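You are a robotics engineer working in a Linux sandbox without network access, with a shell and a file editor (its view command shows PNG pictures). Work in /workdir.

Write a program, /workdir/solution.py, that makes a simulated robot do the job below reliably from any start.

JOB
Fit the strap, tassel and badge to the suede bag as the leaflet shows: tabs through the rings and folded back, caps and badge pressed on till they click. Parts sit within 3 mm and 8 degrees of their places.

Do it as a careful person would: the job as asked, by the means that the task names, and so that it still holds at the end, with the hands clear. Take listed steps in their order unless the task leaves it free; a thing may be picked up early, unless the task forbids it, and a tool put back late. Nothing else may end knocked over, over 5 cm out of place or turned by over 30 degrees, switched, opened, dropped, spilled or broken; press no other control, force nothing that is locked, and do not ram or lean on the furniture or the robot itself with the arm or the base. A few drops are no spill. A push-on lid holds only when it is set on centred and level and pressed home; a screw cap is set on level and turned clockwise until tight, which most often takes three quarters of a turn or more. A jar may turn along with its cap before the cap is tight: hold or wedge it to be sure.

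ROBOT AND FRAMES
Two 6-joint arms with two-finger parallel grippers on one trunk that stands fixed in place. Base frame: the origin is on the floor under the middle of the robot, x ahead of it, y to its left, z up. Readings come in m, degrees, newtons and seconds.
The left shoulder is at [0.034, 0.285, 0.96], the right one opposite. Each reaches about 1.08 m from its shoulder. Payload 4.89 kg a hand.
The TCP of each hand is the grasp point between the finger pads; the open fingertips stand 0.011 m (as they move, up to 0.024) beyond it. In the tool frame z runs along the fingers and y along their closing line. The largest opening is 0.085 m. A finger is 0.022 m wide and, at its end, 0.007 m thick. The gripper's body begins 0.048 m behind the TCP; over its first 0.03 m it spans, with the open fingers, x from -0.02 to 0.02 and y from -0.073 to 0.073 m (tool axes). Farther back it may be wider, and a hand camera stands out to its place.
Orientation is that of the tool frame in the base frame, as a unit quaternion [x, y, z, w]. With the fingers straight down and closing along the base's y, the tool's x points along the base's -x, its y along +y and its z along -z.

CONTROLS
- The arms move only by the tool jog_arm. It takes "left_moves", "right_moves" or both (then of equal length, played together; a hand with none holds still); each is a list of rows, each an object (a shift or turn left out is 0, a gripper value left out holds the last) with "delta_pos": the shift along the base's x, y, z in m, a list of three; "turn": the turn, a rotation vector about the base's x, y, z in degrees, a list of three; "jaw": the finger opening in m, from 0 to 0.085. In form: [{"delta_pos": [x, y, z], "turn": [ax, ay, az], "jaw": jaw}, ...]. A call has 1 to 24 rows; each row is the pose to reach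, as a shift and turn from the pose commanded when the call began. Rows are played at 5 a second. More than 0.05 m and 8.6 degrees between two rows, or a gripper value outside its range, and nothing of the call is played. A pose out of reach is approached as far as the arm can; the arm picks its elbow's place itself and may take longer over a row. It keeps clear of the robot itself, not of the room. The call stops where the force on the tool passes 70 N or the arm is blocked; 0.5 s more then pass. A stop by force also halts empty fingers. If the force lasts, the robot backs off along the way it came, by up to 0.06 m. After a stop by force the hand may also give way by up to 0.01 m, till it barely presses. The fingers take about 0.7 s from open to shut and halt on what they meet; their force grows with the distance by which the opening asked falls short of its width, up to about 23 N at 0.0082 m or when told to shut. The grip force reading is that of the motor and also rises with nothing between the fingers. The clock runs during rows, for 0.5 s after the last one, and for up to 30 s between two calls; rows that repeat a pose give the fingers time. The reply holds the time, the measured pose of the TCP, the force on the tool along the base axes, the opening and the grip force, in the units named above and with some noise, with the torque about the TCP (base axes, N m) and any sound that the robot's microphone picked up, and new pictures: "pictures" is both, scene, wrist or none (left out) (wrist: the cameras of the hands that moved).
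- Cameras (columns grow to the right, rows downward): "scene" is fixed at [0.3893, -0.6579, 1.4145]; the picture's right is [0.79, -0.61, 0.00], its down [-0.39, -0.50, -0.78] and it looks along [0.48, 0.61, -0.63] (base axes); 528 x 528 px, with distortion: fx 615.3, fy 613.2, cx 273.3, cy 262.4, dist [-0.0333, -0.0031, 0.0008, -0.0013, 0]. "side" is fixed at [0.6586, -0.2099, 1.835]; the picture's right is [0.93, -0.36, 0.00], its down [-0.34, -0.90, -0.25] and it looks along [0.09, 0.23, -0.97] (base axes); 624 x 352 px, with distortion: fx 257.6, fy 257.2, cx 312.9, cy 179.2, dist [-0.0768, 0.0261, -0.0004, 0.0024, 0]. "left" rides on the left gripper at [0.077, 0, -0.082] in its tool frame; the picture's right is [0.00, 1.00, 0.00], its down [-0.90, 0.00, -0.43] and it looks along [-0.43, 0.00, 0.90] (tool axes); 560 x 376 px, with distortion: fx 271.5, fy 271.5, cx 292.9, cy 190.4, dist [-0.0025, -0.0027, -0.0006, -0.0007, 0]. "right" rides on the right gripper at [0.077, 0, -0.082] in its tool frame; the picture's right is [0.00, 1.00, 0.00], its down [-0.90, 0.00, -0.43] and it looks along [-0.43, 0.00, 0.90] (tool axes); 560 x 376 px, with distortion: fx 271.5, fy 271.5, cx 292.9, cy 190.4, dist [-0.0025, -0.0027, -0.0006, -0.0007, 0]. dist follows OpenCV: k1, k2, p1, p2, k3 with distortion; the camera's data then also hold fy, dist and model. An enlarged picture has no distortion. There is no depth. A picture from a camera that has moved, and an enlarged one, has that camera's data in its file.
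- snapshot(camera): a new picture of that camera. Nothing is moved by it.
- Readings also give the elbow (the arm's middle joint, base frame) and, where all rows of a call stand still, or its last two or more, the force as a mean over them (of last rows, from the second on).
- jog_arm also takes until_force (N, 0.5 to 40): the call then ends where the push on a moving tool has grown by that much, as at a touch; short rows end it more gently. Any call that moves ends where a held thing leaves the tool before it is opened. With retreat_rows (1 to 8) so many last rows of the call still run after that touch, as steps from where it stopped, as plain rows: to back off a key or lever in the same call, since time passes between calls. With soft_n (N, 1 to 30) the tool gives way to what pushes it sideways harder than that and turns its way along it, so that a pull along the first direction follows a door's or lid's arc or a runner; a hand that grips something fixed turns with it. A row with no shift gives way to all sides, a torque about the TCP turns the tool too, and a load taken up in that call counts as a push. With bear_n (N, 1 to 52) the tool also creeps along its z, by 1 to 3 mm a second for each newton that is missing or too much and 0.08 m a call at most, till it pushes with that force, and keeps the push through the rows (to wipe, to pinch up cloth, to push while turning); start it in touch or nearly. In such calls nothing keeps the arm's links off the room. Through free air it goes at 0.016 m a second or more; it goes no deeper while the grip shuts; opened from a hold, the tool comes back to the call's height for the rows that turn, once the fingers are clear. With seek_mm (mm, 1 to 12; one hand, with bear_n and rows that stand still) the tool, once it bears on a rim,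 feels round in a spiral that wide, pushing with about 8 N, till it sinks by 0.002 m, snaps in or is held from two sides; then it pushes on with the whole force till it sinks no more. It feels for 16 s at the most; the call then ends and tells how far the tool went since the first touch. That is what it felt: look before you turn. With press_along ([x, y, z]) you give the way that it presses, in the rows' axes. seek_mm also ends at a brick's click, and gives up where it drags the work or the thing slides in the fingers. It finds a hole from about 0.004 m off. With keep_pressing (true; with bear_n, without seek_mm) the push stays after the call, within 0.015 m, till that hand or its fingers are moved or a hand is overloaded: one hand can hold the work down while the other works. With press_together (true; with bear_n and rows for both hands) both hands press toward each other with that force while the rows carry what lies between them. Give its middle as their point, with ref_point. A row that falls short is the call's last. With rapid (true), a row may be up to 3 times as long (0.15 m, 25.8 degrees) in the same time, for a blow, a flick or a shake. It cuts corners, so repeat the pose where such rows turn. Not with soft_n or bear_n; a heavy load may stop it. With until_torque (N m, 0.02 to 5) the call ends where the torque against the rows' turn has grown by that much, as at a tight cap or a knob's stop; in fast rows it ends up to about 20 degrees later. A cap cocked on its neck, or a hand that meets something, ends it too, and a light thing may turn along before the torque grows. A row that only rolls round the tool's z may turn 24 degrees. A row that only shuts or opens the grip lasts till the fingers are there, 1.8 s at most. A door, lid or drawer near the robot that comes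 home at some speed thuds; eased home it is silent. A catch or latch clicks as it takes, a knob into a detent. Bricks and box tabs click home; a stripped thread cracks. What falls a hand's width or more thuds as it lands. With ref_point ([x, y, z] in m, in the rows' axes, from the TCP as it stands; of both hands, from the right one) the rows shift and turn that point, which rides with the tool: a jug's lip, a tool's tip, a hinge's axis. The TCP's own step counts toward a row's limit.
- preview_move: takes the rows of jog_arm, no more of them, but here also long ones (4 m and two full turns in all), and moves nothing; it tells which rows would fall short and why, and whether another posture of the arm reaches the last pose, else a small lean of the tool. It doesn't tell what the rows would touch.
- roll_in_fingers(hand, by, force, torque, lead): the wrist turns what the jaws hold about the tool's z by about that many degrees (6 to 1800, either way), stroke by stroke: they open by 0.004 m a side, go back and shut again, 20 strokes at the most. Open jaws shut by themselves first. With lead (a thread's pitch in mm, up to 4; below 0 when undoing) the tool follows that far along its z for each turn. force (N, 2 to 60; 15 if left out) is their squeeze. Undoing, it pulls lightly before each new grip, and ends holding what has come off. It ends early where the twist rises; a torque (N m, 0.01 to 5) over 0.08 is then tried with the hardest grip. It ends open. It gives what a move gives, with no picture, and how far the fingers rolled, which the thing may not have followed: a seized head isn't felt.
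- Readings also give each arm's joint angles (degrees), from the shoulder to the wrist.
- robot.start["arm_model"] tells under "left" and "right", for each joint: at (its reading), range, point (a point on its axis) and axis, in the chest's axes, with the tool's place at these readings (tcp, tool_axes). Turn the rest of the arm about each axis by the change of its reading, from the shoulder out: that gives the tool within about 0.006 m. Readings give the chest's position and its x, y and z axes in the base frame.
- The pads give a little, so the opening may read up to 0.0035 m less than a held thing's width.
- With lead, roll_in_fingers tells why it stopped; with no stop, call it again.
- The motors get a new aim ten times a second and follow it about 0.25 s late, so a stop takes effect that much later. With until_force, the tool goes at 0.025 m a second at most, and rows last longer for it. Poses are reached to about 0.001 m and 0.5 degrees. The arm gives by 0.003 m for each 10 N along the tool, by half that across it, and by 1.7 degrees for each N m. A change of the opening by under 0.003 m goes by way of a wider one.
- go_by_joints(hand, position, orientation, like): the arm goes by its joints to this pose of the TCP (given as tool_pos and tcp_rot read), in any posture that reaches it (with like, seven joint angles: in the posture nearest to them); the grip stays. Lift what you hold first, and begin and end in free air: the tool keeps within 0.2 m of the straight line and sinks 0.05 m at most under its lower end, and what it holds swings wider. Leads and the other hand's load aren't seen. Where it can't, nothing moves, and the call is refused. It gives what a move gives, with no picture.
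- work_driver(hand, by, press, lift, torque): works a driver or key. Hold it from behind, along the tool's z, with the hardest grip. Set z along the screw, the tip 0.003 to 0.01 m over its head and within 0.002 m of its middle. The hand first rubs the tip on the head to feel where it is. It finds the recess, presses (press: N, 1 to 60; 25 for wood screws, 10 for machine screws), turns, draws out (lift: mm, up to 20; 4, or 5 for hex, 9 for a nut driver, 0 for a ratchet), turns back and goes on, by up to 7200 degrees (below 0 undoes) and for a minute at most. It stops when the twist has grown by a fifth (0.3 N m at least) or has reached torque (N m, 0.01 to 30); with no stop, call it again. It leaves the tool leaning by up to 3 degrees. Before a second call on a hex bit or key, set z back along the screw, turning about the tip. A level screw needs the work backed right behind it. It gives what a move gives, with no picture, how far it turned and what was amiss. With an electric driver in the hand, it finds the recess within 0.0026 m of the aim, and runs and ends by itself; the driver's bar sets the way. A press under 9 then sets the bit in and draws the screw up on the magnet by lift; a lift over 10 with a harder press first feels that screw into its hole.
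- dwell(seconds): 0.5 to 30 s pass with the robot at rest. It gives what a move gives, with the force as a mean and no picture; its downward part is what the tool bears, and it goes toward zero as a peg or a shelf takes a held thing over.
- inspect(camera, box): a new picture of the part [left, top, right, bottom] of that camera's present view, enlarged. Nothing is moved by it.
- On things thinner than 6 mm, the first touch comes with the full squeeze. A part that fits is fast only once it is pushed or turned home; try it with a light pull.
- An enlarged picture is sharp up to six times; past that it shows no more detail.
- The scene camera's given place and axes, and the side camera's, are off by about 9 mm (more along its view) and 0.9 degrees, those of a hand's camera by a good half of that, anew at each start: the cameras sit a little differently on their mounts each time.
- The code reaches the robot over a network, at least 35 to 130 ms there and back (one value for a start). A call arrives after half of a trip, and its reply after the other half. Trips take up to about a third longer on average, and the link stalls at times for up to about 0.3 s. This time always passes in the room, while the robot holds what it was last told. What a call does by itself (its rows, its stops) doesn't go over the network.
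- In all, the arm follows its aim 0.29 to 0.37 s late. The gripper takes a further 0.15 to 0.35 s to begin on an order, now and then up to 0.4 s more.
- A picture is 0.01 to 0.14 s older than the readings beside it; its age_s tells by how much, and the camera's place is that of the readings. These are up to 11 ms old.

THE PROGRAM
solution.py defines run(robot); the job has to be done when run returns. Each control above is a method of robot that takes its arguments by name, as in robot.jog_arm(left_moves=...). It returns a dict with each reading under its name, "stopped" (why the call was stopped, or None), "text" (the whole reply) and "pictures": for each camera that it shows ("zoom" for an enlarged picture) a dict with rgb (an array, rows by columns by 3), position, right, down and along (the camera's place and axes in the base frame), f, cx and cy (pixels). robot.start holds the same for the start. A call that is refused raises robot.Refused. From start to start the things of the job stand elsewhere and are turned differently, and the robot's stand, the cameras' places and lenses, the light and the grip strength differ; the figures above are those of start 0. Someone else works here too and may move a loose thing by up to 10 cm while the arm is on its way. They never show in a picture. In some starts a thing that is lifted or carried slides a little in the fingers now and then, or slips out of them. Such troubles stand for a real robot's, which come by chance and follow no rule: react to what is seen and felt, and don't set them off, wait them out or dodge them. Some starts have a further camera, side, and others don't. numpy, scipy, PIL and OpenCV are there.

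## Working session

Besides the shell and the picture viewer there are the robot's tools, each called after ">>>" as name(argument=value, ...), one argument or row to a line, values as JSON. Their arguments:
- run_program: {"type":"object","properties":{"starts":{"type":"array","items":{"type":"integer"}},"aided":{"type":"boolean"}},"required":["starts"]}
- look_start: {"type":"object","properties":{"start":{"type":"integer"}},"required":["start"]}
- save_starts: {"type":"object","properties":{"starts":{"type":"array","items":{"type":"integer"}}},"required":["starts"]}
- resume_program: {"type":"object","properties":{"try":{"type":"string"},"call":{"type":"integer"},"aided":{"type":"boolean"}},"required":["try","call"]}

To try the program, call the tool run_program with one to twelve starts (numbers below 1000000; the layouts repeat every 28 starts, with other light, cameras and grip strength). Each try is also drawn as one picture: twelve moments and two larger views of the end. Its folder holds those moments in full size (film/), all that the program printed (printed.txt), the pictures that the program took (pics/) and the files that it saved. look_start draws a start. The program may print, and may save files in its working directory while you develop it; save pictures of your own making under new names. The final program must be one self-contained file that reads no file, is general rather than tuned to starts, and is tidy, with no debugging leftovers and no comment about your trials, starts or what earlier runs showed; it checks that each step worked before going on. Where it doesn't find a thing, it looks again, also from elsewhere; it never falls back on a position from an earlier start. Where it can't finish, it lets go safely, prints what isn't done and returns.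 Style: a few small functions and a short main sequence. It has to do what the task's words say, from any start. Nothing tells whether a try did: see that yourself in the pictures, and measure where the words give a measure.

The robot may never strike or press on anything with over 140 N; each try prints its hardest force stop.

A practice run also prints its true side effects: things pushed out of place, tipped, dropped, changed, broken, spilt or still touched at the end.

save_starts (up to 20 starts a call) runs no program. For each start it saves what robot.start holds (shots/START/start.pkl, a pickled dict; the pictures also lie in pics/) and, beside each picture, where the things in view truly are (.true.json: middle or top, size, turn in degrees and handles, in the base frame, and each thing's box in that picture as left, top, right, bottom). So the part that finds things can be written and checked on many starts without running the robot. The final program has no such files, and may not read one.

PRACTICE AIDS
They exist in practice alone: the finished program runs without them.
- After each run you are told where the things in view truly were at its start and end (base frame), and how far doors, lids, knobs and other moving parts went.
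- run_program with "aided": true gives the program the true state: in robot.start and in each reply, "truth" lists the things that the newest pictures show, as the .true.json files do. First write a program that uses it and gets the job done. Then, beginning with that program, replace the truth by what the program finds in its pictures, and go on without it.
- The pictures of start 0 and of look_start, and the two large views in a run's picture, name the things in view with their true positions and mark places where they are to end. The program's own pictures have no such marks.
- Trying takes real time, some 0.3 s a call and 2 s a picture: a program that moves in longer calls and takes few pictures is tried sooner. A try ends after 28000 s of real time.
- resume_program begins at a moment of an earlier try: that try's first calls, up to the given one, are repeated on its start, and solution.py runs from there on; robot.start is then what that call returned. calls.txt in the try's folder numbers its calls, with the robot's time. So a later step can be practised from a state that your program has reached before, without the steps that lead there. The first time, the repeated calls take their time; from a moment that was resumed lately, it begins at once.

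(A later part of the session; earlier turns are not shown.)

>>> run_program(
  starts=[4,5,7,8,9,10,11,13],
  aided=true,
)

```text
start 4: the program ran to its end; ended at 911 s after 530 calls; force stops 0; side effects: none; picture: runs/020_start4/film.png
truly, at the start (base frame, m): tan suede bag middle [0.774, 0.112, 0.775], turned 1.0 degrees; red tassel middle [0.747, -0.113, 0.747], turned -133.0 degrees; strap ring middle [0.811, 0.607, 0.745], turned 141.0 degrees; strap ring middle [0.663, 0.403, 0.756], turned 120.0 degrees; rivet cap middle [0.997, -0.236, 0.745], turned -175.0 degrees; rivet cap middle [0.925, -0.173, 0.745], turned 19.0 degrees; rivet cap middle [0.961, -0.252, 0.745], turned 80.0 degrees; rivet cap middle [0.756, -0.386, 0.745], turned -146.0 degrees; rivet cap middle [0.911, -0.059, 0.745], turned 171.0 degrees; brass badge middle [0.805, -0.318, 0.761], turned -91.0 degrees; left leather tab middle [0.683, 0.181, 0.831], turned to 0.0 degrees (shut 90.0, open 0.0); middle leather tab middle [0.773, 0.136, 0.821], turned to -0.0 degrees (shut 90.0, open 0.0); right leather tab middle [0.863, 0.184, 0.831], turned to 0.0 degrees (shut 90.0, open 0.0); looped shoulder strap middle [0.767, 0.452, 0.754], its own corners [[0.792, 0.602, 0.745], [0.67, 0.416, 0.743], [0.668, 0.42, 0.766], [0.811, 0.587, 0.746]], 67% lying open
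truly, at the end (base frame, m): tan suede bag middle [0.759, 0.073, 0.775], turned -8.0 degrees; red tassel middle [0.747, -0.113, 0.747], turned -133.0 degrees; strap ring middle [0.683, 0.182, 0.801], turned -9.0 degrees; strap ring middle [0.862, 0.157, 0.801], turned -13.0 degrees; rivet cap middle [0.997, -0.236, 0.745], turned -175.0 degrees; rivet cap middle [0.925, -0.173, 0.745], turned 19.0 degrees; rivet cap middle [0.961, -0.252, 0.745], turned 80.0 degrees; rivet cap middle [0.756, -0.386, 0.745], turned -146.0 degrees; rivet cap middle [0.911, -0.059, 0.745], turned 171.0 degrees; brass badge middle [0.805, -0.318, 0.761], turned -91.0 degrees; left leather tab middle [0.676, 0.129, 0.803], turned to 90.0 degrees (shut 90.0, open 0.0)
truly, parts that move: left leather tab turns from 90 (shut) to 0 (open) degrees: 0 at the start, 0 to 90 on the way, 90 at the end; middle leather tab turns from 90 (shut) to 0 (open) degrees: -0 at the start, -0.4 to -0 on the way, -0.4 at the end; right leather tab turns from 90 (shut) to 0 (open) degrees: 0 at the start, 0 to 90 on the way, 90 at the end
[83 t154] hang the strap: the fingers did not close on the strap ring as meant
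[137 t245] hang the strap: the strap ring slipped out of the fingers
[318 t553] hang the strap: no loose strap ring is to be seen
[530 t911] Not done: press on cap 1 of the right-hand tab; press on cap
[530 t911] real 759 pics 189

start 5: the program ran to its end; ended at 340 s after 202 calls; force stops 0; side effects: none; picture: runs/020_start5/film.png
truly, at the start (base frame, m): tan suede bag middle [0.859, 0.032, 0.775], turned -16.0 degrees; red tassel middle [0.976, -0.292, 0.747], turned 63.0 degrees; strap ring middle [0.629, 0.322, 0.745], turned -33.0 degrees; strap ring middle [0.682, 0.239, 0.745], turned -67.0 degrees; rivet cap middle [0.836, -0.398, 0.754], turned -47.0 degrees; rivet cap middle [0.608, -0.167, 0.745], turned -147.0 degrees; rivet cap middle [0.741, -0.436, 0.745], turned 59.0 degrees; rivet cap middle [0.741, -0.174, 0.747], turned 179.0 degrees; rivet cap middle [0.801, -0.35, 0.754], turned -5.0 degrees; brass badge middle [0.758, -0.356, 0.761], turned -95.0 degrees; left leather tab middle [0.791, 0.124, 0.831], turned to 0.0 degrees (shut 90.0, open 0.0); middle leather tab middle [0.866, 0.056, 0.821], turned to -0.0 degrees (shut 90.0, open 0.0); rivet board middle [0.751, -0.305, 0.749], turned -95.0 degrees; right leather tab middle [0.965, 0.076, 0.831], turned to 0.0 degrees (shut 90.0, open 0.0); looped shoulder strap middle [0.757, 0.364, 0.75], its own corners [[0.648, 0.329, 0.745], [0.692, 0.256, 0.745], [0.701, 0.234, 0.745], [0.627, 0.342, 0.745]], 90% lying open
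truly, at the end (base frame, m): tan suede bag middle [0.744, 0.082, 0.775], turned 0.0 degrees; red tassel middle [0.976, -0.292, 0.747], turned 63.0 degrees; strap ring middle [0.654, 0.179, 0.801], turned 4.0 degrees; strap ring middle [0.834, 0.179, 0.801], turned -2.0 degrees; rivet cap middle [0.836, -0.398, 0.754], turned -47.0 degrees; rivet cap middle [0.608, -0.167, 0.745], turned -147.0 degrees; rivet cap middle [0.741, -0.436, 0.745], turned 59.0 degrees; rivet cap middle [0.741, -0.174, 0.747], turned 179.0 degrees; rivet cap middle [0.801, -0.35, 0.754], turned -5.0 degrees; brass badge middle [0.758, -0.356, 0.761], turned -95.0 degrees; looped shoulder strap middle [0.742, 0.309, 0.768], its own corners [[0.665, 0.196, 0.8], [0.822, 0.196, 0.8], [0.846, 0.195, 0.8], [0.641, 0.194, 0.8]], 100% lying open; left leather tab middle [0.655, 0.125, 0.803], turned to 90.0 degrees (shut 90.0, open 0.0)
truly, parts that move: left leather tab turns from 90 (shut) to 0 (open) degrees: 0 at the start, 0 to 90 on the way, 90 at the end; middle leather tab turns from 90 (shut) to 0 (open) degrees: -0 at the start, -0.5 to 0.4 on the way, 0.1 at the end; right leather tab turns from 90 (shut) to 0 (open) degrees: 0 at the start, 0 to 90 on the way, 90 at the end
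[202 t340] Not done: press on cap 1 of the right-hand tab; press on cap
[202 t340] real 270 pics 55

start 7: the program ran to its end; ended at 331 s after 183 calls; force stops 0; side effects: none; picture: runs/020_start7/film.png
truly, at the start (base frame, m): tan suede bag middle [0.9, -0.088, 0.775], turned 94.0 degrees; red tassel middle [0.671, -0.134, 0.747], turned -161.0 degrees; strap ring middle [0.686, 0.378, 0.745], turned 9.0 degrees; strap ring middle [0.764, 0.318, 0.745], turned 122.0 degrees; rivet cap middle [0.744, -0.247, 0.745], turned -30.0 degrees; rivet cap middle [0.97, -0.278, 0.745], turned 150.0 degrees; rivet cap middle [0.745, -0.145, 0.745], turned 176.0 degrees; rivet cap middle [0.998, -0.4, 0.745], turned 59.0 degrees; rivet cap middle [0.851, -0.369, 0.754], turned 97.0 degrees; brass badge middle [0.798, -0.465, 0.761], turned -99.0 degrees; looped shoulder strap middle [0.643, 0.303, 0.766], its own corners [[0.695, 0.395, 0.745], [0.757, 0.3, 0.745], [0.744, 0.32, 0.745], [0.672, 0.392, 0.745]], 100% lying open; right leather tab middle [0.823, -0.003, 0.831], turned to 0.0 degrees (shut 90.0, open 0.0); left leather tab middle [0.837, -0.183, 0.831], turned to 0.0 degrees (shut 90.0, open 0.0); rivet board middle [0.795, -0.414, 0.749], turned -99.0 degrees; middle leather tab middle [0.876, -0.089, 0.821], turned to -0.0 degrees (shut 90.0, open 0.0)
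truly, at the end (base frame, m): tan suede bag middle [0.778, 0.042, 0.775], turned -9.0 degrees; red tassel middle [0.671, -0.134, 0.747], turned -161.0 degrees; strap ring middle [0.705, 0.154, 0.801], turned -5.0 degrees; strap ring middle [0.882, 0.124, 0.801], turned -7.0 degrees; rivet cap middle [0.744, -0.247, 0.745], turned -30.0 degrees; rivet cap middle [0.97, -0.278, 0.745], turned 150.0 degrees; rivet cap middle [0.745, -0.145, 0.745], turned 176.0 degrees; rivet cap middle [0.998, -0.4, 0.745], turned 59.0 degrees; rivet cap middle [0.851, -0.369, 0.754], turned 97.0 degrees; brass badge middle [0.798, -0.465, 0.761], turned -99.0 degrees
truly, parts that move: right leather tab turns from 90 (shut) to 0 (open) degrees: 0 at the start, 0 to 90 on the way, 90 at the end; left leather tab turns from 90 (shut) to 0 (open) degrees: 0 at the start, 0 to 90 on the way, 90 at the end; middle leather tab turns from 90 (shut) to 0 (open) degrees: -0 at the start, -0.3 to 0.2 on the way, -0.3 at the end
[183 t331] Not done: press on cap 1 of the right-hand tab; press on cap
[183 t331] real 272 pics 49

start 8: the program ran to its end; ended at 1018 s after 631 calls; force stops 0; side effects: none; picture: runs/020_start8/film.png
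truly, at the start (base frame, m): tan suede bag middle [0.851, 0.073, 0.775], turned 178.0 degrees; red tassel middle [0.652, -0.214, 0.756], turned 108.0 degrees; strap ring middle [0.75, 0.505, 0.745], turned 159.0 degrees; strap ring middle [0.661, 0.3, 0.745], turned -166.0 degrees; rivet cap middle [0.894, -0.103, 0.745], turned -77.0 degrees; rivet cap middle [0.923, -0.151, 0.745], turned -171.0 degrees; rivet cap middle [0.852, -0.171, 0.754], turned 109.0 degrees; rivet cap middle [0.881, -0.357, 0.745], turned -46.0 degrees; rivet cap middle [0.695, -0.285, 0.754], turned -67.0 degrees; brass badge middle [0.756, -0.234, 0.761], turned -82.0 degrees; looped shoulder strap middle [0.691, 0.293, 0.76], its own corners [[0.733, 0.494, 0.745], [0.677, 0.288, 0.746], [0.653, 0.282, 0.746], [0.755, 0.485, 0.745]], 79% lying open; rivet board middle [0.737, -0.186, 0.749], turned -82.0 degrees; right leather tab middle [0.758, 0.006, 0.831], turned to -0.0 degrees (shut 90.0, open 0.0); middle leather tab middle [0.85, 0.049, 0.821], turned to 0.0 degrees (shut 90.0, open 0.0)
truly, at the end (base frame, m): tan suede bag middle [0.723, 0.06, 0.775], turned 2.0 degrees; red tassel middle [0.652, -0.214, 0.756], turned 108.0 degrees; strap ring middle [0.636, 0.19, 0.768], turned 30.0 degrees; strap ring middle [0.809, 0.158, 0.801], turned 8.0 degrees; rivet cap middle [0.894, -0.103, 0.745], turned -77.0 degrees; rivet cap middle [0.923, -0.151, 0.745], turned -171.0 degrees; rivet cap middle [0.852, -0.171, 0.754], turned 109.0 degrees; rivet cap middle [0.881, -0.357, 0.745], turned -46.0 degrees; rivet cap middle [0.695, -0.285, 0.754], turned -67.0 degrees; brass badge middle [0.756, -0.234, 0.761], turned -82.0 degrees; looped shoulder strap middle [0.686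, 0.289, 0.759], its own corners [[0.636, 0.204, 0.754], [0.795, 0.172, 0.801], [0.818, 0.175, 0.8], [0.617, 0.193, 0.765]], 92% lying open; left leather tab middle [0.631, 0.1, 0.803], turned to 90.0 degrees (shut 90.0, open 0.0)
truly, parts that move: right leather tab turns from 90 (shut) to 0 (open) degrees: -0 at the start, -0 to 90 on the way, 90 at the end; middle leather tab turns from 90 (shut) to 0 (open) degrees: 0 at the start, -15.8 to 0 on the way, -15.8 at the end; left leather tab turns from 90 (shut) to 0 (open) degrees: -0 at the start, -0 to 90 on the way, 90 at the end
[143 t262] untwist the strap: the strap was twisted
[178 t325] untwist the strap: the left hand did not get through: stopped in row 7 (left hand): the force on the tool changed by as much as was asked; the commanded pose now lies on the row's line, as far along as the tool got
[217 t394] untwist the strap: the strap ring slipped out of the fingers
[281 t504] untwist the strap: the strap ring is not on its tab
[308 t554] untwist the strap: the strap ring is no longer where it was
[402 t686] fold the left-hand tab: no loose strap ring is to be seen
[486 t795] fold the left-hand tab: no loose strap ring is to be seen
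[521 t857] fold the left-hand tab: the strap ring is no longer where it was
[603 t965] fold the left-hand tab: no loose strap ring is to be seen
[628 t1012] fold the left-hand tab: the strap ring is no longer where it was
[631 t1018] Not done: untwist the strap; fold the left-hand tab; align t
[631 t1018] real 825 pics 311

start 9: the program ran to its end; ended at 504 s after 289 calls; force stops 0; side effects: none; picture: runs/020_start9/film.png
truly, at the start (base frame, m): tan suede bag middle [0.858, -0.072, 0.775], turned -151.0 degrees; red tassel middle [0.723, -0.536, 0.756], turned -112.0 degrees; strap ring middle [0.649, 0.312, 0.746], turned -73.0 degrees; strap ring middle [0.676, 0.252, 0.745], turned 84.0 degrees; rivet cap middle [0.683, -0.422, 0.754], turned -62.0 degrees; rivet cap middle [0.852, -0.368, 0.754], turned -175.0 degrees; rivet cap middle [0.967, -0.335, 0.745], turned 140.0 degrees; rivet cap middle [0.694, -0.303, 0.745], turned 96.0 degrees; rivet cap middle [0.822, -0.299, 0.745], turned -156.0 degrees; brass badge middle [0.825, -0.489, 0.761], turned -81.0 degrees; right leather tab middle [0.813, -0.177, 0.831], turned to 0.0 degrees (shut 90.0, open 0.0); rivet board middle [0.805, -0.441, 0.749], turned -81.0 degrees; looped shoulder strap middle [0.594, 0.273, 0.657], its own corners [[0.637, 0.296, 0.746], [0.659, 0.241, 0.745], [0.661, 0.265, 0.746], [0.63, 0.318, 0.746]], 55% lying open; middle leather tab middle [0.87, -0.093, 0.821], turned to -0.0 degrees (shut 90.0, open 0.0)
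truly, at the end (base frame, m): tan suede bag middle [0.783, 0.002, 0.775], turned 0.0 degrees; red tassel middle [0.723, -0.536, 0.756], turned -112.0 degrees; strap ring middle [0.693, 0.1, 0.801], turned 3.0 degrees; strap ring middle [0.873, 0.099, 0.801], turned 1.0 degrees; rivet cap middle [0.683, -0.422, 0.754], turned -62.0 degrees; rivet cap middle [0.852, -0.368, 0.754], turned -175.0 degrees; rivet cap middle [0.967, -0.335, 0.745], turned 140.0 degrees; rivet cap middle [0.694, -0.303, 0.745], turned 96.0 degrees; rivet cap middle [0.822, -0.299, 0.745], turned -156.0 degrees; brass badge middle [0.825, -0.489, 0.761], turned -81.0 degrees
truly, parts that move: right leather tab turns from 90 (shut) to 0 (open) degrees: 0 at the start, 0 to 90 on the way, 90 at the end; middle leather tab turns from 90 (shut) to 0 (open) degrees: -0 at the start, -15.5 to -0 on the way, -15.5 at the end; left leather tab turns from 90 (shut) to 0 (open) degrees: 0 at the start, 0 to 90 on the way, 90 at the end
[155 t290] hang the strap: the left hand did not get through: stopped in row 3 (left hand): the force on the tool changed by as much as was asked; the commanded pose now lies on the row's line, as far along as the tool got
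[289 t504] Not done: press on cap 1 of the right-hand tab; press on cap
[289 t504] real 414 pics 85

start 10: the program ran to its end; ended at 894 s after 524 calls; force stops 0; side effects: none; picture: runs/020_start10/film.png
truly, at the start (base frame, m): tan suede bag middle [0.766, -0.098, 0.775], turned -90.0 degrees; red tassel middle [0.633, -0.485, 0.758], turned 76.0 degrees; strap ring middle [0.718, 0.325, 0.745], turned -139.0 degrees; strap ring middle [0.709, 0.167, 0.745], turned 171.0 degrees; rivet cap middle [0.905, -0.325, 0.745], turned -65.0 degrees; rivet cap middle [0.858, -0.546, 0.745], turned 155.0 degrees; rivet cap middle [0.824, -0.278, 0.745], turned -102.0 degrees; rivet cap middle [0.865, -0.505, 0.754], turned -115.0 degrees; rivet cap middle [0.924, -0.262, 0.745], turned -114.0 degrees; brass badge middle [0.761, -0.459, 0.761], turned -91.0 degrees; rivet board middle [0.75, -0.409, 0.749], turned -91.0 degrees; right leather tab middle [0.836, -0.189, 0.831], turned to 0.0 degrees (shut 90.0, open 0.0); looped shoulder strap middle [0.778, 0.148, 0.758], its own corners [[0.719, 0.305, 0.745], [0.719, 0.149, 0.745], [0.695, 0.153, 0.746], [0.737, 0.321, 0.745]], 96% lying open; left leather tab middle [0.837, -0.009, 0.831], turned to 0.0 degrees (shut 90.0, open 0.0); middle leather tab middle [0.791, -0.098, 0.821], turned to -0.0 degrees (shut 90.0, open 0.0)
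truly, at the end (base frame, m): tan suede bag middle [0.741, -0.104, 0.775], turned -2.0 degrees; red tassel middle [0.633, -0.485, 0.758], turned 76.0 degrees; strap ring middle [0.694, 0.197, 0.746], turned -18.0 degrees; strap ring middle [0.893, 0.098, 0.753], turned -143.0 degrees; rivet cap middle [0.905, -0.325, 0.745], turned -65.0 degrees; rivet cap middle [0.858, -0.546, 0.745], turned 155.0 degrees; rivet cap middle [0.824, -0.278, 0.745], turned -102.0 degrees; rivet cap middle [0.865, -0.505, 0.754], turned -115.0 degrees; rivet cap middle [0.924, -0.262, 0.745], turned -114.0 degrees; brass badge middle [0.761, -0.459, 0.761], turned -91.0 degrees
truly, parts that move: right leather tab turns from 90 (shut) to 0 (open) degrees: 0 at the start, 0 to 53.1 on the way, 2.3 at the end; left leather tab turns from 90 (shut) to 0 (open) degrees: 0 at the start, -25 to 52.7 on the way, -25 at the end; middle leather tab turns from 90 (shut) to 0 (open) degrees: -0 at the start, -0.7 to 0.3 on the way, 0.3 at the end
[129 t244] untwist the strap: the strap was twisted
[142 t266] untwist the strap: the fingers cannot get at the strap ring
[167 t313] untwist the strap: the strap ring is no longer where it was
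[268 t480] untwist the strap: the strap ring does not sit well in the fingers
[391 t694] untwist the strap: the fingers did not close on the strap ring as meant
[418 t734] fold the right-hand tab: the fingers did not close on the strap ring as meant
[435 t756] fold the right-hand tab: the fingers cannot get at the strap ring
[455 t784] fold the right-hand tab: the fingers cannot get at the strap ring
[488 t836] fold the right-hand tab: the fingers did not close on the strap ring as meant
[521 t888] fold the right-hand tab: the fingers did not close on the strap ring as meant
[524 t894] Not done: untwist the strap; fold the right-hand tab; fold t
[524 t894] real 726 pics 234

start 11: the program ran to its end; ended at 427 s after 247 calls; force stops 0; side effects: none; picture: runs/020_start11/film.png
truly, at the start (base frame, m): tan suede bag middle [0.744, 0.077, 0.775], turned -90.0 degrees; red tassel middle [0.768, -0.235, 0.756], turned 76.0 degrees; strap ring middle [0.753, 0.432, 0.745], turned -5.0 degrees; strap ring middle [0.679, 0.372, 0.749], turned 45.0 degrees; rivet cap middle [0.9, -0.035, 0.745], turned 177.0 degrees; rivet cap middle [0.894, -0.129, 0.754], turned -136.0 degrees; rivet cap middle [0.878, -0.415, 0.745], turned 16.0 degrees; rivet cap middle [0.603, -0.001, 0.745], turned 45.0 degrees; rivet cap middle [1.003, -0.259, 0.745], turned 64.0 degrees; brass badge middle [0.847, -0.287, 0.761], turned -72.0 degrees; middle leather tab middle [0.769, 0.077, 0.821], turned to -0.0 degrees (shut 90.0, open 0.0); rivet board middle [0.821, -0.243, 0.749], turned -72.0 degrees; left leather tab middle [0.815, 0.167, 0.831], turned to 0.0 degrees (shut 90.0, open 0.0); right leather tab middle [0.815, -0.013, 0.831], turned to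 0.0 degrees (shut 90.0, open 0.0)
truly, at the end (base frame, m): tan suede bag middle [0.707, 0.142, 0.775], turned -9.0 degrees; red tassel middle [0.768, -0.235, 0.756], turned 76.0 degrees; strap ring middle [0.811, 0.224, 0.801], turned -10.0 degrees; strap ring middle [0.635, 0.253, 0.801], turned -9.0 degrees; rivet cap middle [0.9, -0.035, 0.745], turned 177.0 degrees; rivet cap middle [0.894, -0.129, 0.754], turned -136.0 degrees; rivet cap middle [0.878, -0.415, 0.745], turned 16.0 degrees; rivet cap middle [0.603, -0.001, 0.745], turned 45.0 degrees; rivet cap middle [1.003, -0.259, 0.745], turned 64.0 degrees; brass badge middle [0.847, -0.287, 0.761], turned -72.0 degrees; left leather tab middle [0.625, 0.199, 0.803], turned to 90.0 degrees (shut 90.0, open 0.0); middle leather tab middle [0.711, 0.166, 0.821], turned to -0.8 degrees (shut 90.0, open 0.0); looped shoulder strap middle [0.752, 0.364, 0.767], its own corners [[0.826, 0.238, 0.8], [0.626, 0.271, 0.8], [0.649, 0.267, 0.8], [0.802, 0.242, 0.8]], 99% lying open
truly, parts that move: middle leather tab turns from 90 (shut) to 0 (open) degrees: -0 at the start, -0.8 to 0.4 on the way, -0.8 at the end; left leather tab turns from 90 (shut) to 0 (open) degrees: 0 at the start, 0 to 90 on the way, 90 at the end; right leather tab turns from 90 (shut) to 0 (open) degrees: 0 at the start, 0 to 90 on the way, 90 at the end
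[247 t427] Not done: press on cap 1 of the right-hand tab; press on cap
[247 t427] real 346 pics 70

start 13: the program ran to its end; ended at 943 s after 557 calls; force stops 0; side effects: none; picture: runs/020_start13/film.png
truly, at the start (base frame, m): tan suede bag middle [0.779, -0.132, 0.775], turned -5.0 degrees; red tassel middle [0.613, -0.495, 0.747], turned -143.0 degrees; strap ring middle [0.744, 0.265, 0.745], turned -111.0 degrees; strap ring middle [0.63, 0.175, 0.756], turned 17.0 degrees; rivet cap middle [0.915, -0.53, 0.745], turned -114.0 degrees; rivet cap middle [0.77, -0.665, 0.745], turned -9.0 degrees; rivet cap middle [0.843, -0.385, 0.745], turned 152.0 degrees; rivet cap middle [0.631, -0.57, 0.745], turned -67.0 degrees; rivet cap middle [0.749, -0.453, 0.754], turned -9.0 degrees; brass badge middle [0.78, -0.57, 0.761], turned -90.0 degrees; left leather tab middle [0.695, -0.054, 0.831], turned to 0.0 degrees (shut 90.0, open 0.0); middle leather tab middle [0.781, -0.107, 0.821], turned to -0.0 degrees (shut 90.0, open 0.0); rivet board middle [0.768, -0.52, 0.749], turned -90.0 degrees; looped shoulder strap middle [0.78, 0.147, 0.749], its own corners [[0.755, 0.248, 0.745], [0.625, 0.158, 0.766], [0.631, 0.16, 0.743], [0.764, 0.27, 0.745]], 91% lying open; right leather tab middle [0.875, -0.069, 0.831], turned to 0.0 degrees (shut 90.0, open 0.0)
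truly, at the end (base frame, m): tan suede bag middle [0.753, -0.093, 0.775], turned 1.0 degrees; red tassel middle [0.613, -0.495, 0.747], turned -143.0 degrees; strap ring middle [0.661, 0.002, 0.801], turned -1.0 degrees; strap ring middle [0.842, 0.005, 0.801], turned -4.0 degrees; rivet cap middle [0.915, -0.53, 0.745], turned -114.0 degrees; rivet cap middle [0.77, -0.665, 0.745], turned -9.0 degrees; rivet cap middle [0.843, -0.385, 0.745], turned 152.0 degrees; rivet cap middle [0.631, -0.57, 0.745], turned -67.0 degrees; rivet cap middle [0.749, -0.453, 0.754], turned -9.0 degrees; brass badge middle [0.78, -0.57, 0.761], turned -90.0 degrees; right leather tab middle [0.842, -0.049, 0.803], turned to 90.0 degrees (shut 90.0, open 0.0); middle leather tab middle [0.752, -0.068, 0.821], turned to -0.4 degrees (shut 90.0, open 0.0); left leather tab middle [0.662, -0.051, 0.803], turned to 89.9 degrees (shut 90.0, open 0.0); looped shoulder strap middle [0.757, 0.134, 0.77], its own corners [[0.673, 0.017, 0.8], [0.831, 0.021, 0.8], [0.855, 0.02, 0.8], [0.649, 0.018, 0.8]], 100% lying open; leaflet middle [1.133, -0.083, 0.873], turned -90.0 degrees
truly, parts that move: left leather tab turns from 90 (shut) to 0 (open) degrees: 0 at the start, 0 to 90 on the way, 89.9 at the end; middle leather tab turns from 90 (shut) to 0 (open) degrees: -0 at the start, -0.4 to 0.4 on the way, -0.4 at the end; right leather tab turns from 90 (shut) to 0 (open) degrees: 0 at the start, 0 to 90 on the way, 90 at the end
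[274 t470] hang the strap: the strap ring will not lie face up
[557 t943] Not done: press on cap 1 of the right-hand tab; press on cap
[557 t943] real 778 pics 209
```

```bash
cd /workdir && wc -l src/*.py && cat src/i_steps.py
```

```text
  278 src/a_motion.py
   69 src/b_shapes.py
  164 src/c_things.py
  195 src/d_vision.py
  167 src/e_bench.py
  251 src/f_finding.py
   81 src/f_strap.py
  177 src/g_handling.py
   86 src/h_layout.py
  275 src/i_steps.py
 1743 total


# ---------------------------------------------------------------- the steps of the leaflet

def hand_for(bench, seat):
    """The hand that can stand upright over a seat."""
    return bench.body.left if min(gap(seat.pose, tab.root) for tab in STRAP_TABS) < 0.05 else bench.body.right


def over_seat(bench, hand, place, along=0.0, above=0.0):
    """The tool's pose that holds the part so far along and above its place on the bag."""
    return bench.bag @ place @ shift(0, along, above) @ hand.load.grip


def fingertips(bench, place, along=0.0, above=0.0):
    """The tool's pose with the tips of its nearly shut fingers so far along and above a place on the bag."""
    return bench.bag @ place @ shift(0, along, above + tip_length(0.009)) @ pointing(90)


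def look_down(bench, seat):
    hand = hand_for(bench, seat)
    travel(bench, hand, fingertips(bench, seat.pose, 0.02, 0.05), 0.05)
    view = hand.look(carry(bench.bag @ seat.pose, (0, -0.026, 0)), 0.16)
    track_bag(bench, view)
    return view


def seat_error(bench, seat, view):
    """The pose of a hung part in the frame of its seat."""
    bar = inverse(seat.pose) @ seat.tab.root
    folded = bench.folds[seat.tab] > 75
    swings = turn(*grid([-2, -10] if folded else [-2, -10, -20, -30], 0, np.linspace(-1, 1, 13) * (24 if folded else 60)).T)
    seeds = at_height(every(bench.bag @ seat.pose @ bar, swings, inverse(bar)), BAG_TOP + seat.pose[2, 3])
    score, pose = refit(seat.part, [view], seeds, FLAT, 0.0045)
    error = inverse(bench.bag @ seat.pose) @ pose
    if score < 0.6 * LEAST_LIKENESS or gap(error @ bar, bar) > 0.02:
        if not folded:
            bench.filled.discard(seat)
        raise Setback(f"the {seat.part.name} is not on its tab")
    return error


def misfit(error):
    """How much of the allowed 3 mm and 8 degrees an error takes up."""
    return max(np.hypot(*error[:2, 3]) / 0.003, abs(wrapped(heading(error))) / 8)


def thread(bench, hand, seat, place):
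    """Lowers a ring over its tab, and bends the tab half over so that the ring stays at its root."""
    tab = seat.tab
    if seat.part is RING:
        travel(bench, hand, hand.drawn_in(over_seat(bench, hand, place, 0.18, 0.16)), headroom=STRAP_HEADROOM)
    travel(bench, hand, over_seat(bench, hand, place, 0.015, tab.length + 0.02), headroom=0.012)
    view = hand.look(carry(bench.bag @ tab.root, (0, 0.02, 0.03)), 0.2)
    track_bag(bench, view)
    lean = np.radians(measure_fold(bench, view, tab))
    check_grip(hand, view)
    back, top = tab.length * np.sin(lean) + 0.004, tab.length * np.cos(lean)
    low = min(0.5 * tab.length, top - 0.008)
    hand.ease(over_seat(bench, hand, place, -back, top + 0.01), 0.001)
    way = [(-back, top + 0.002), (-low * np.tan(lean) - 0.004, low), (-low - 0.011, low), (-low, low), (-0.004, 0.004)]
    goals = [over_seat(bench, hand, place, *point) for point in way]
    expect_arrival(hand, hand.move(*goals, step=0.005, until_force=6), goals[-1])
    hand.ease(over_seat(bench, hand, place, above=0.001), 0.0007, until_force=4)
    release(hand)
    bench.folds[tab], bench.lead = 45, (hand, (bench.bag @ place)[:3, 3])
    seat_error(bench, seat, look_down(bench, seat))
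    bench.filled.add(seat)
    bench.lead = None


def hung_ring(bench, seat):
    """A hand that sees the ring on a seat's tab, and how that ring lies."""
    view = look_down(bench, seat)
    return view.hand, bench.bag @ seat.pose @ seat_error(bench, seat, view)


def hang_out(bench, hand):
    """Lifts the whole strap by the ring in hand, and lets its far end down on bare table."""
    spot = bench.free_spot(hand, carry(bench.bag, (0, 0.36, 0)))
    along = pointing(bearing(spot - hand.base), [35, 10])[:, :3, 2]
    top, low = hand.drawn_in(hand.rolled(spot + np.outer([0.6, 0.3], UP), along, hand.roll(hand.pose)))
    travel(bench, hand, top, headroom=STRAP_HEADROOM)
    expect_arrival(hand, hand.move(low, step=0.02), low)
    bench.duds.clear()


def hang(bench, *seats):
    """Hangs a part on each seat. A strap whose second ring is not to be had is hauled in by its first."""
    while empty := [seat for seat in seats if seat not in bench.filled]:
        try:
            thread(bench, *fetch(bench, empty))
        except Astray:
            for seat in bench.filled.intersection(seats):
                found = hung_ring(bench, seat)
                bench.filled.discard(seat)
                hand, _, place = fetch(bench, [seat], found)
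                hang_out(bench, hand)
                thread(bench, hand, seat, place)
            raise


def untwist(bench, seat):
    """Looks at the hung strap, and hangs one ring anew if the strap is twisted or doubled back."""
    hang(bench, *RING_SEATS)
    found = hung_ring(bench, seat)
    read_strap(bench, *found, [seat])
    if bench.lay and (abs(bench.lay.winding) > 180 or carry(inverse(bench.bag), bench.lay.middle)[1] < 0.2):
        bench.filled.discard(seat)
        thread(bench, *fetch(bench, [seat], found))
        raise Setback("the strap was twisted")


def nudge(bench, seat, error, allowance=(0, 0, 0)):
    """Takes hold of a hung part and slides it to its seat, or beyond it by an x, y and yaw."""
    hand, pose = hand_for(bench, seat), bench.bag @ seat.pose @ error
    ways = ways_to_hold(bench, hand, seat.part, pose, seat)
    if not ways:
        raise Setback(f"the fingers cannot get at the {seat.part.name}")
    take(bench, hand, pose, ways[0][1])
    goal = bench.bag @ seat.pose @ shift(*allowance[:2]) @ turn(z=allowance[2] - heading(error)) @ shift(*-error[:2, 3]) @ error
    hand.ease(goal @ hand.load.grip, 0.0005, until_force=5)
    release(hand)
    bench.folds[seat.tab] = min(bench.folds[seat.tab], 85)


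def press_tab(bench, hand, tab):
    """Folds a tab back over its studs with the fingertips, and notes by their height whether it lies flat."""
    radius = np.mean([gap(at_height(tab.root, 0), stud) for stud in tab.studs])
    way = [(0.036, tab.length + 0.01), (0.036, radius + 0.004), (0, radius),
           (-0.7 * radius, 0.6 * radius), (-radius, 0.008), (-radius, -0.003), (-radius, 0.035)]
    over, beside, *stroke, clear = (fingertips(bench, tab.root, *point) for point in way)
    hand.move(*[over] * 4, beside, step=0.02, jaw=0.009)
    hand.move(*stroke, step=0.004, until_force=9)
    bench.folds[tab] = 90 if gap(hand.pose, fingertips(bench, tab.root, -radius)) < 0.0035 else 70
    hand.move(clear)


def fold(bench, seat):
    """Sees to it that a tab lies folded flat over its ring; a ring that is in the way is drawn into the fold."""
    hang(bench, seat)
    for number in range(7):
        if bench.folds[seat.tab] == 90:
            return
        view = look_down(bench, seat)
        half_shut = bench.folds[seat.tab] > 65 or measure_fold(bench, view, seat.tab) > 30
        error = seat_error(bench, seat, view)
        if misfit(error) > 1.3 and half_shut and number % 3 < 2:
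            nudge(bench, seat, error)
        else:
            press_tab(bench, view.hand, seat.tab)
    raise Setback("the tab does not lie flat")


def align(bench, *seats):
    """Nudges hung parts until all lie well in their places, allowing for how far each has sprung back."""
    settled, nudges, allowances = 0, 0, {}
    for seat in itertools.cycle(seats):
        error = seat_error(bench, seat, look_down(bench, seat))
        settled = settled + 1 if misfit(error) < min(0.55 + 0.04 * nudges, 0.85) else 0
        if settled == len(seats):
            return
        if not settled:
            if nudges == 9:
                raise Setback(f"the {seat.part.name} will not stay in its place")
            sprung, most = np.array([*error[:2, 3], wrapped(heading(error))]), np.array([0.004, 0.003, 10])
            allowances[seat] = np.clip(allowances[seat] - 0.7 * sprung, -most, most) if seat in allowances else np.zeros(3)
            nudge(bench, seat, error, allowances[seat])
            nudges += 1


def aim(bench, hand, seat, place):
    """Brings a part just over its fitting, by a picture that shows both."""
    hover = over_seat(bench, hand, place, above=0.002) @ shift(z=-0.018)
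    travel(bench, hand, hover)
    hand.ease(hover, 0.002)
    track_bag(bench, hand.look())
    view, foot = hand.look(carry(bench.bag @ place, 0.01 * UP), 0.022 + size_of(seat.part)), at_height(seat.pose, 0)
    check_grip(hand, view)
    score, pose = search(seat.fitting, [view], scattered(bench.bag @ foot, 0.0045, 0.0015), (0.01, 0.01, 0, 0, 0, 0), 0.001, 0.00015)
    if score < 0.7 * LEAST_LIKENESS:
        raise Setback(f"the place of the {seat.part.name} is not to be seen")
    bench.bag = pose @ inverse(foot)
    hand.ease(over_seat(bench, hand, place, above=0.007), 0.0004, until_force=4)


def push_home(bench, seat):
    """Presses with the fingertips on a part that sits loosely on its fitting."""
    view, meant = look_down(bench, seat), bench.bag @ raised(seat.pose, 0.001)
    score, pose = refit(seat.part, [view.hand.look(meant[:3, 3], 0.035 + size_of(seat.part))], meant, FLAT)
    if score > 0.6 * LEAST_LIKENESS and gap(pose, meant) < 0.002:
        over, home = (fingertips(bench, seat.pose, above=above) for above in (0.016, -0.004))
        view.hand.set_jaw(0.002)
        view.hand.ease(over, 0.001)
        view.hand.move(home, step=0.002, until_force=25)
        view.hand.move(over)


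def press_on(bench, seat):
    """Sets a cap or the badge on its fitting and presses till it clicks."""
    hand, seat, place = fetch(bench, [seat])
    aim(bench, hand, seat, place)
    home, clicks = over_seat(bench, hand, place), bench.body.clicks
    hand.move(raised(home, 0.006), home, step=0.001, until_force=4)
    if (hand.pose - home)[2, 3] > 0.0018 and bench.body.clicks == clicks:
        bench.body.play({hand: [hand.pose] * 6}, bear_n=12, seek_mm=3, press_along=[0, 0, -1])
    if bench.body.clicks == clicks:
        hand.move(raised(hand.pose, -0.008), step=0.001, until_force=15)
    release(hand, 0.01)
    bench.lead = hand, (bench.bag @ place)[:3, 3]
    if bench.body.clicks == clicks:
        push_home(bench, seat)
    if bench.body.clicks == clicks:
        raise Setback(f"the {seat.part.name} did not click")
    bench.filled.add(seat)
    bench.lead = None


# ---------------------------------------------------------------- the whole job

def let_go(bench):
    """Puts down what the hands hold and takes them clear."""
    for hand in bench.body.hands:
        if hand.load and hand.width > hand.load.width - 0.004:
            part, pose = hand.load.part, hand.pose @ inverse(hand.load.grip)
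            sole = carry(pose, part.hull)[:, 2].min()
            put_down(bench, hand, shift(*bench.free_spot(hand, pose[:3, 3]) - (*pose[:2, 3], sole)) @ pose)
        elif gap(hand.pose, hand.rest) > 0.03:
            release(hand)
    park(bench, bench.body.hands)


def attempt(bench, name, step, *arguments):
    """Takes a step, and again after a fresh look round if it does not work out."""
    for number in range(5):
        try:
            if number:
                let_go(bench)
                survey(bench)
            step(bench, *arguments)
            return True
        except Setback as setback:
            print(f"{name}: {setback}")
    return False


def steps(bench):
    """The name, function and arguments of each step."""
    return [("find the bag", survey),
            *((f"gauge the {hand.side} camera", calibrate, hand) for hand in bench.body.hands),
            ("lay out the bag", lay_out_bag),
            ("hang the strap", hang, *RING_SEATS),
            ("untwist the strap", untwist, RING_SEATS[1]),
            *((f"fold the {seat.tab.name}", fold, seat) for seat in RING_SEATS),
            ("align the strap rings", align, *RING_SEATS),
            *((f"check the {seat.tab.name}", fold, seat) for seat in RING_SEATS),
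            *((f"press on {seat.name}", press_on, seat) for seat in CAP_SEATS[:4]),
            ("hang the tassel", hang, TASSEL_SEAT),
            ("fold the middle tab", fold, TASSEL_SEAT),
            ("align the tassel", align, TASSEL_SEAT),
            ("check the middle tab", fold, TASSEL_SEAT),
            ("press on the cap of the middle tab", press_on, CAP_SEATS[4]),
            ("press on the badge", press_on, BADGE_SEAT),
            ("check the tassel's place", align, TASSEL_SEAT),
            ("check the strap rings' places", align, *RING_SEATS)]


def run(robot):
    bench, not_done, stuck = Bench(robot), [], False
    for name, step, *arguments in steps(bench):
        if stuck or not attempt(bench, name, step, *arguments):
            not_done.append(name)
            stuck = stuck or step not in (untwist, align)
    attempt(bench, "take the hands clear", let_go)
    print("Not done: " + "; ".join(not_done) if not_done else "Strap, tassel and badge are fitted.")
```

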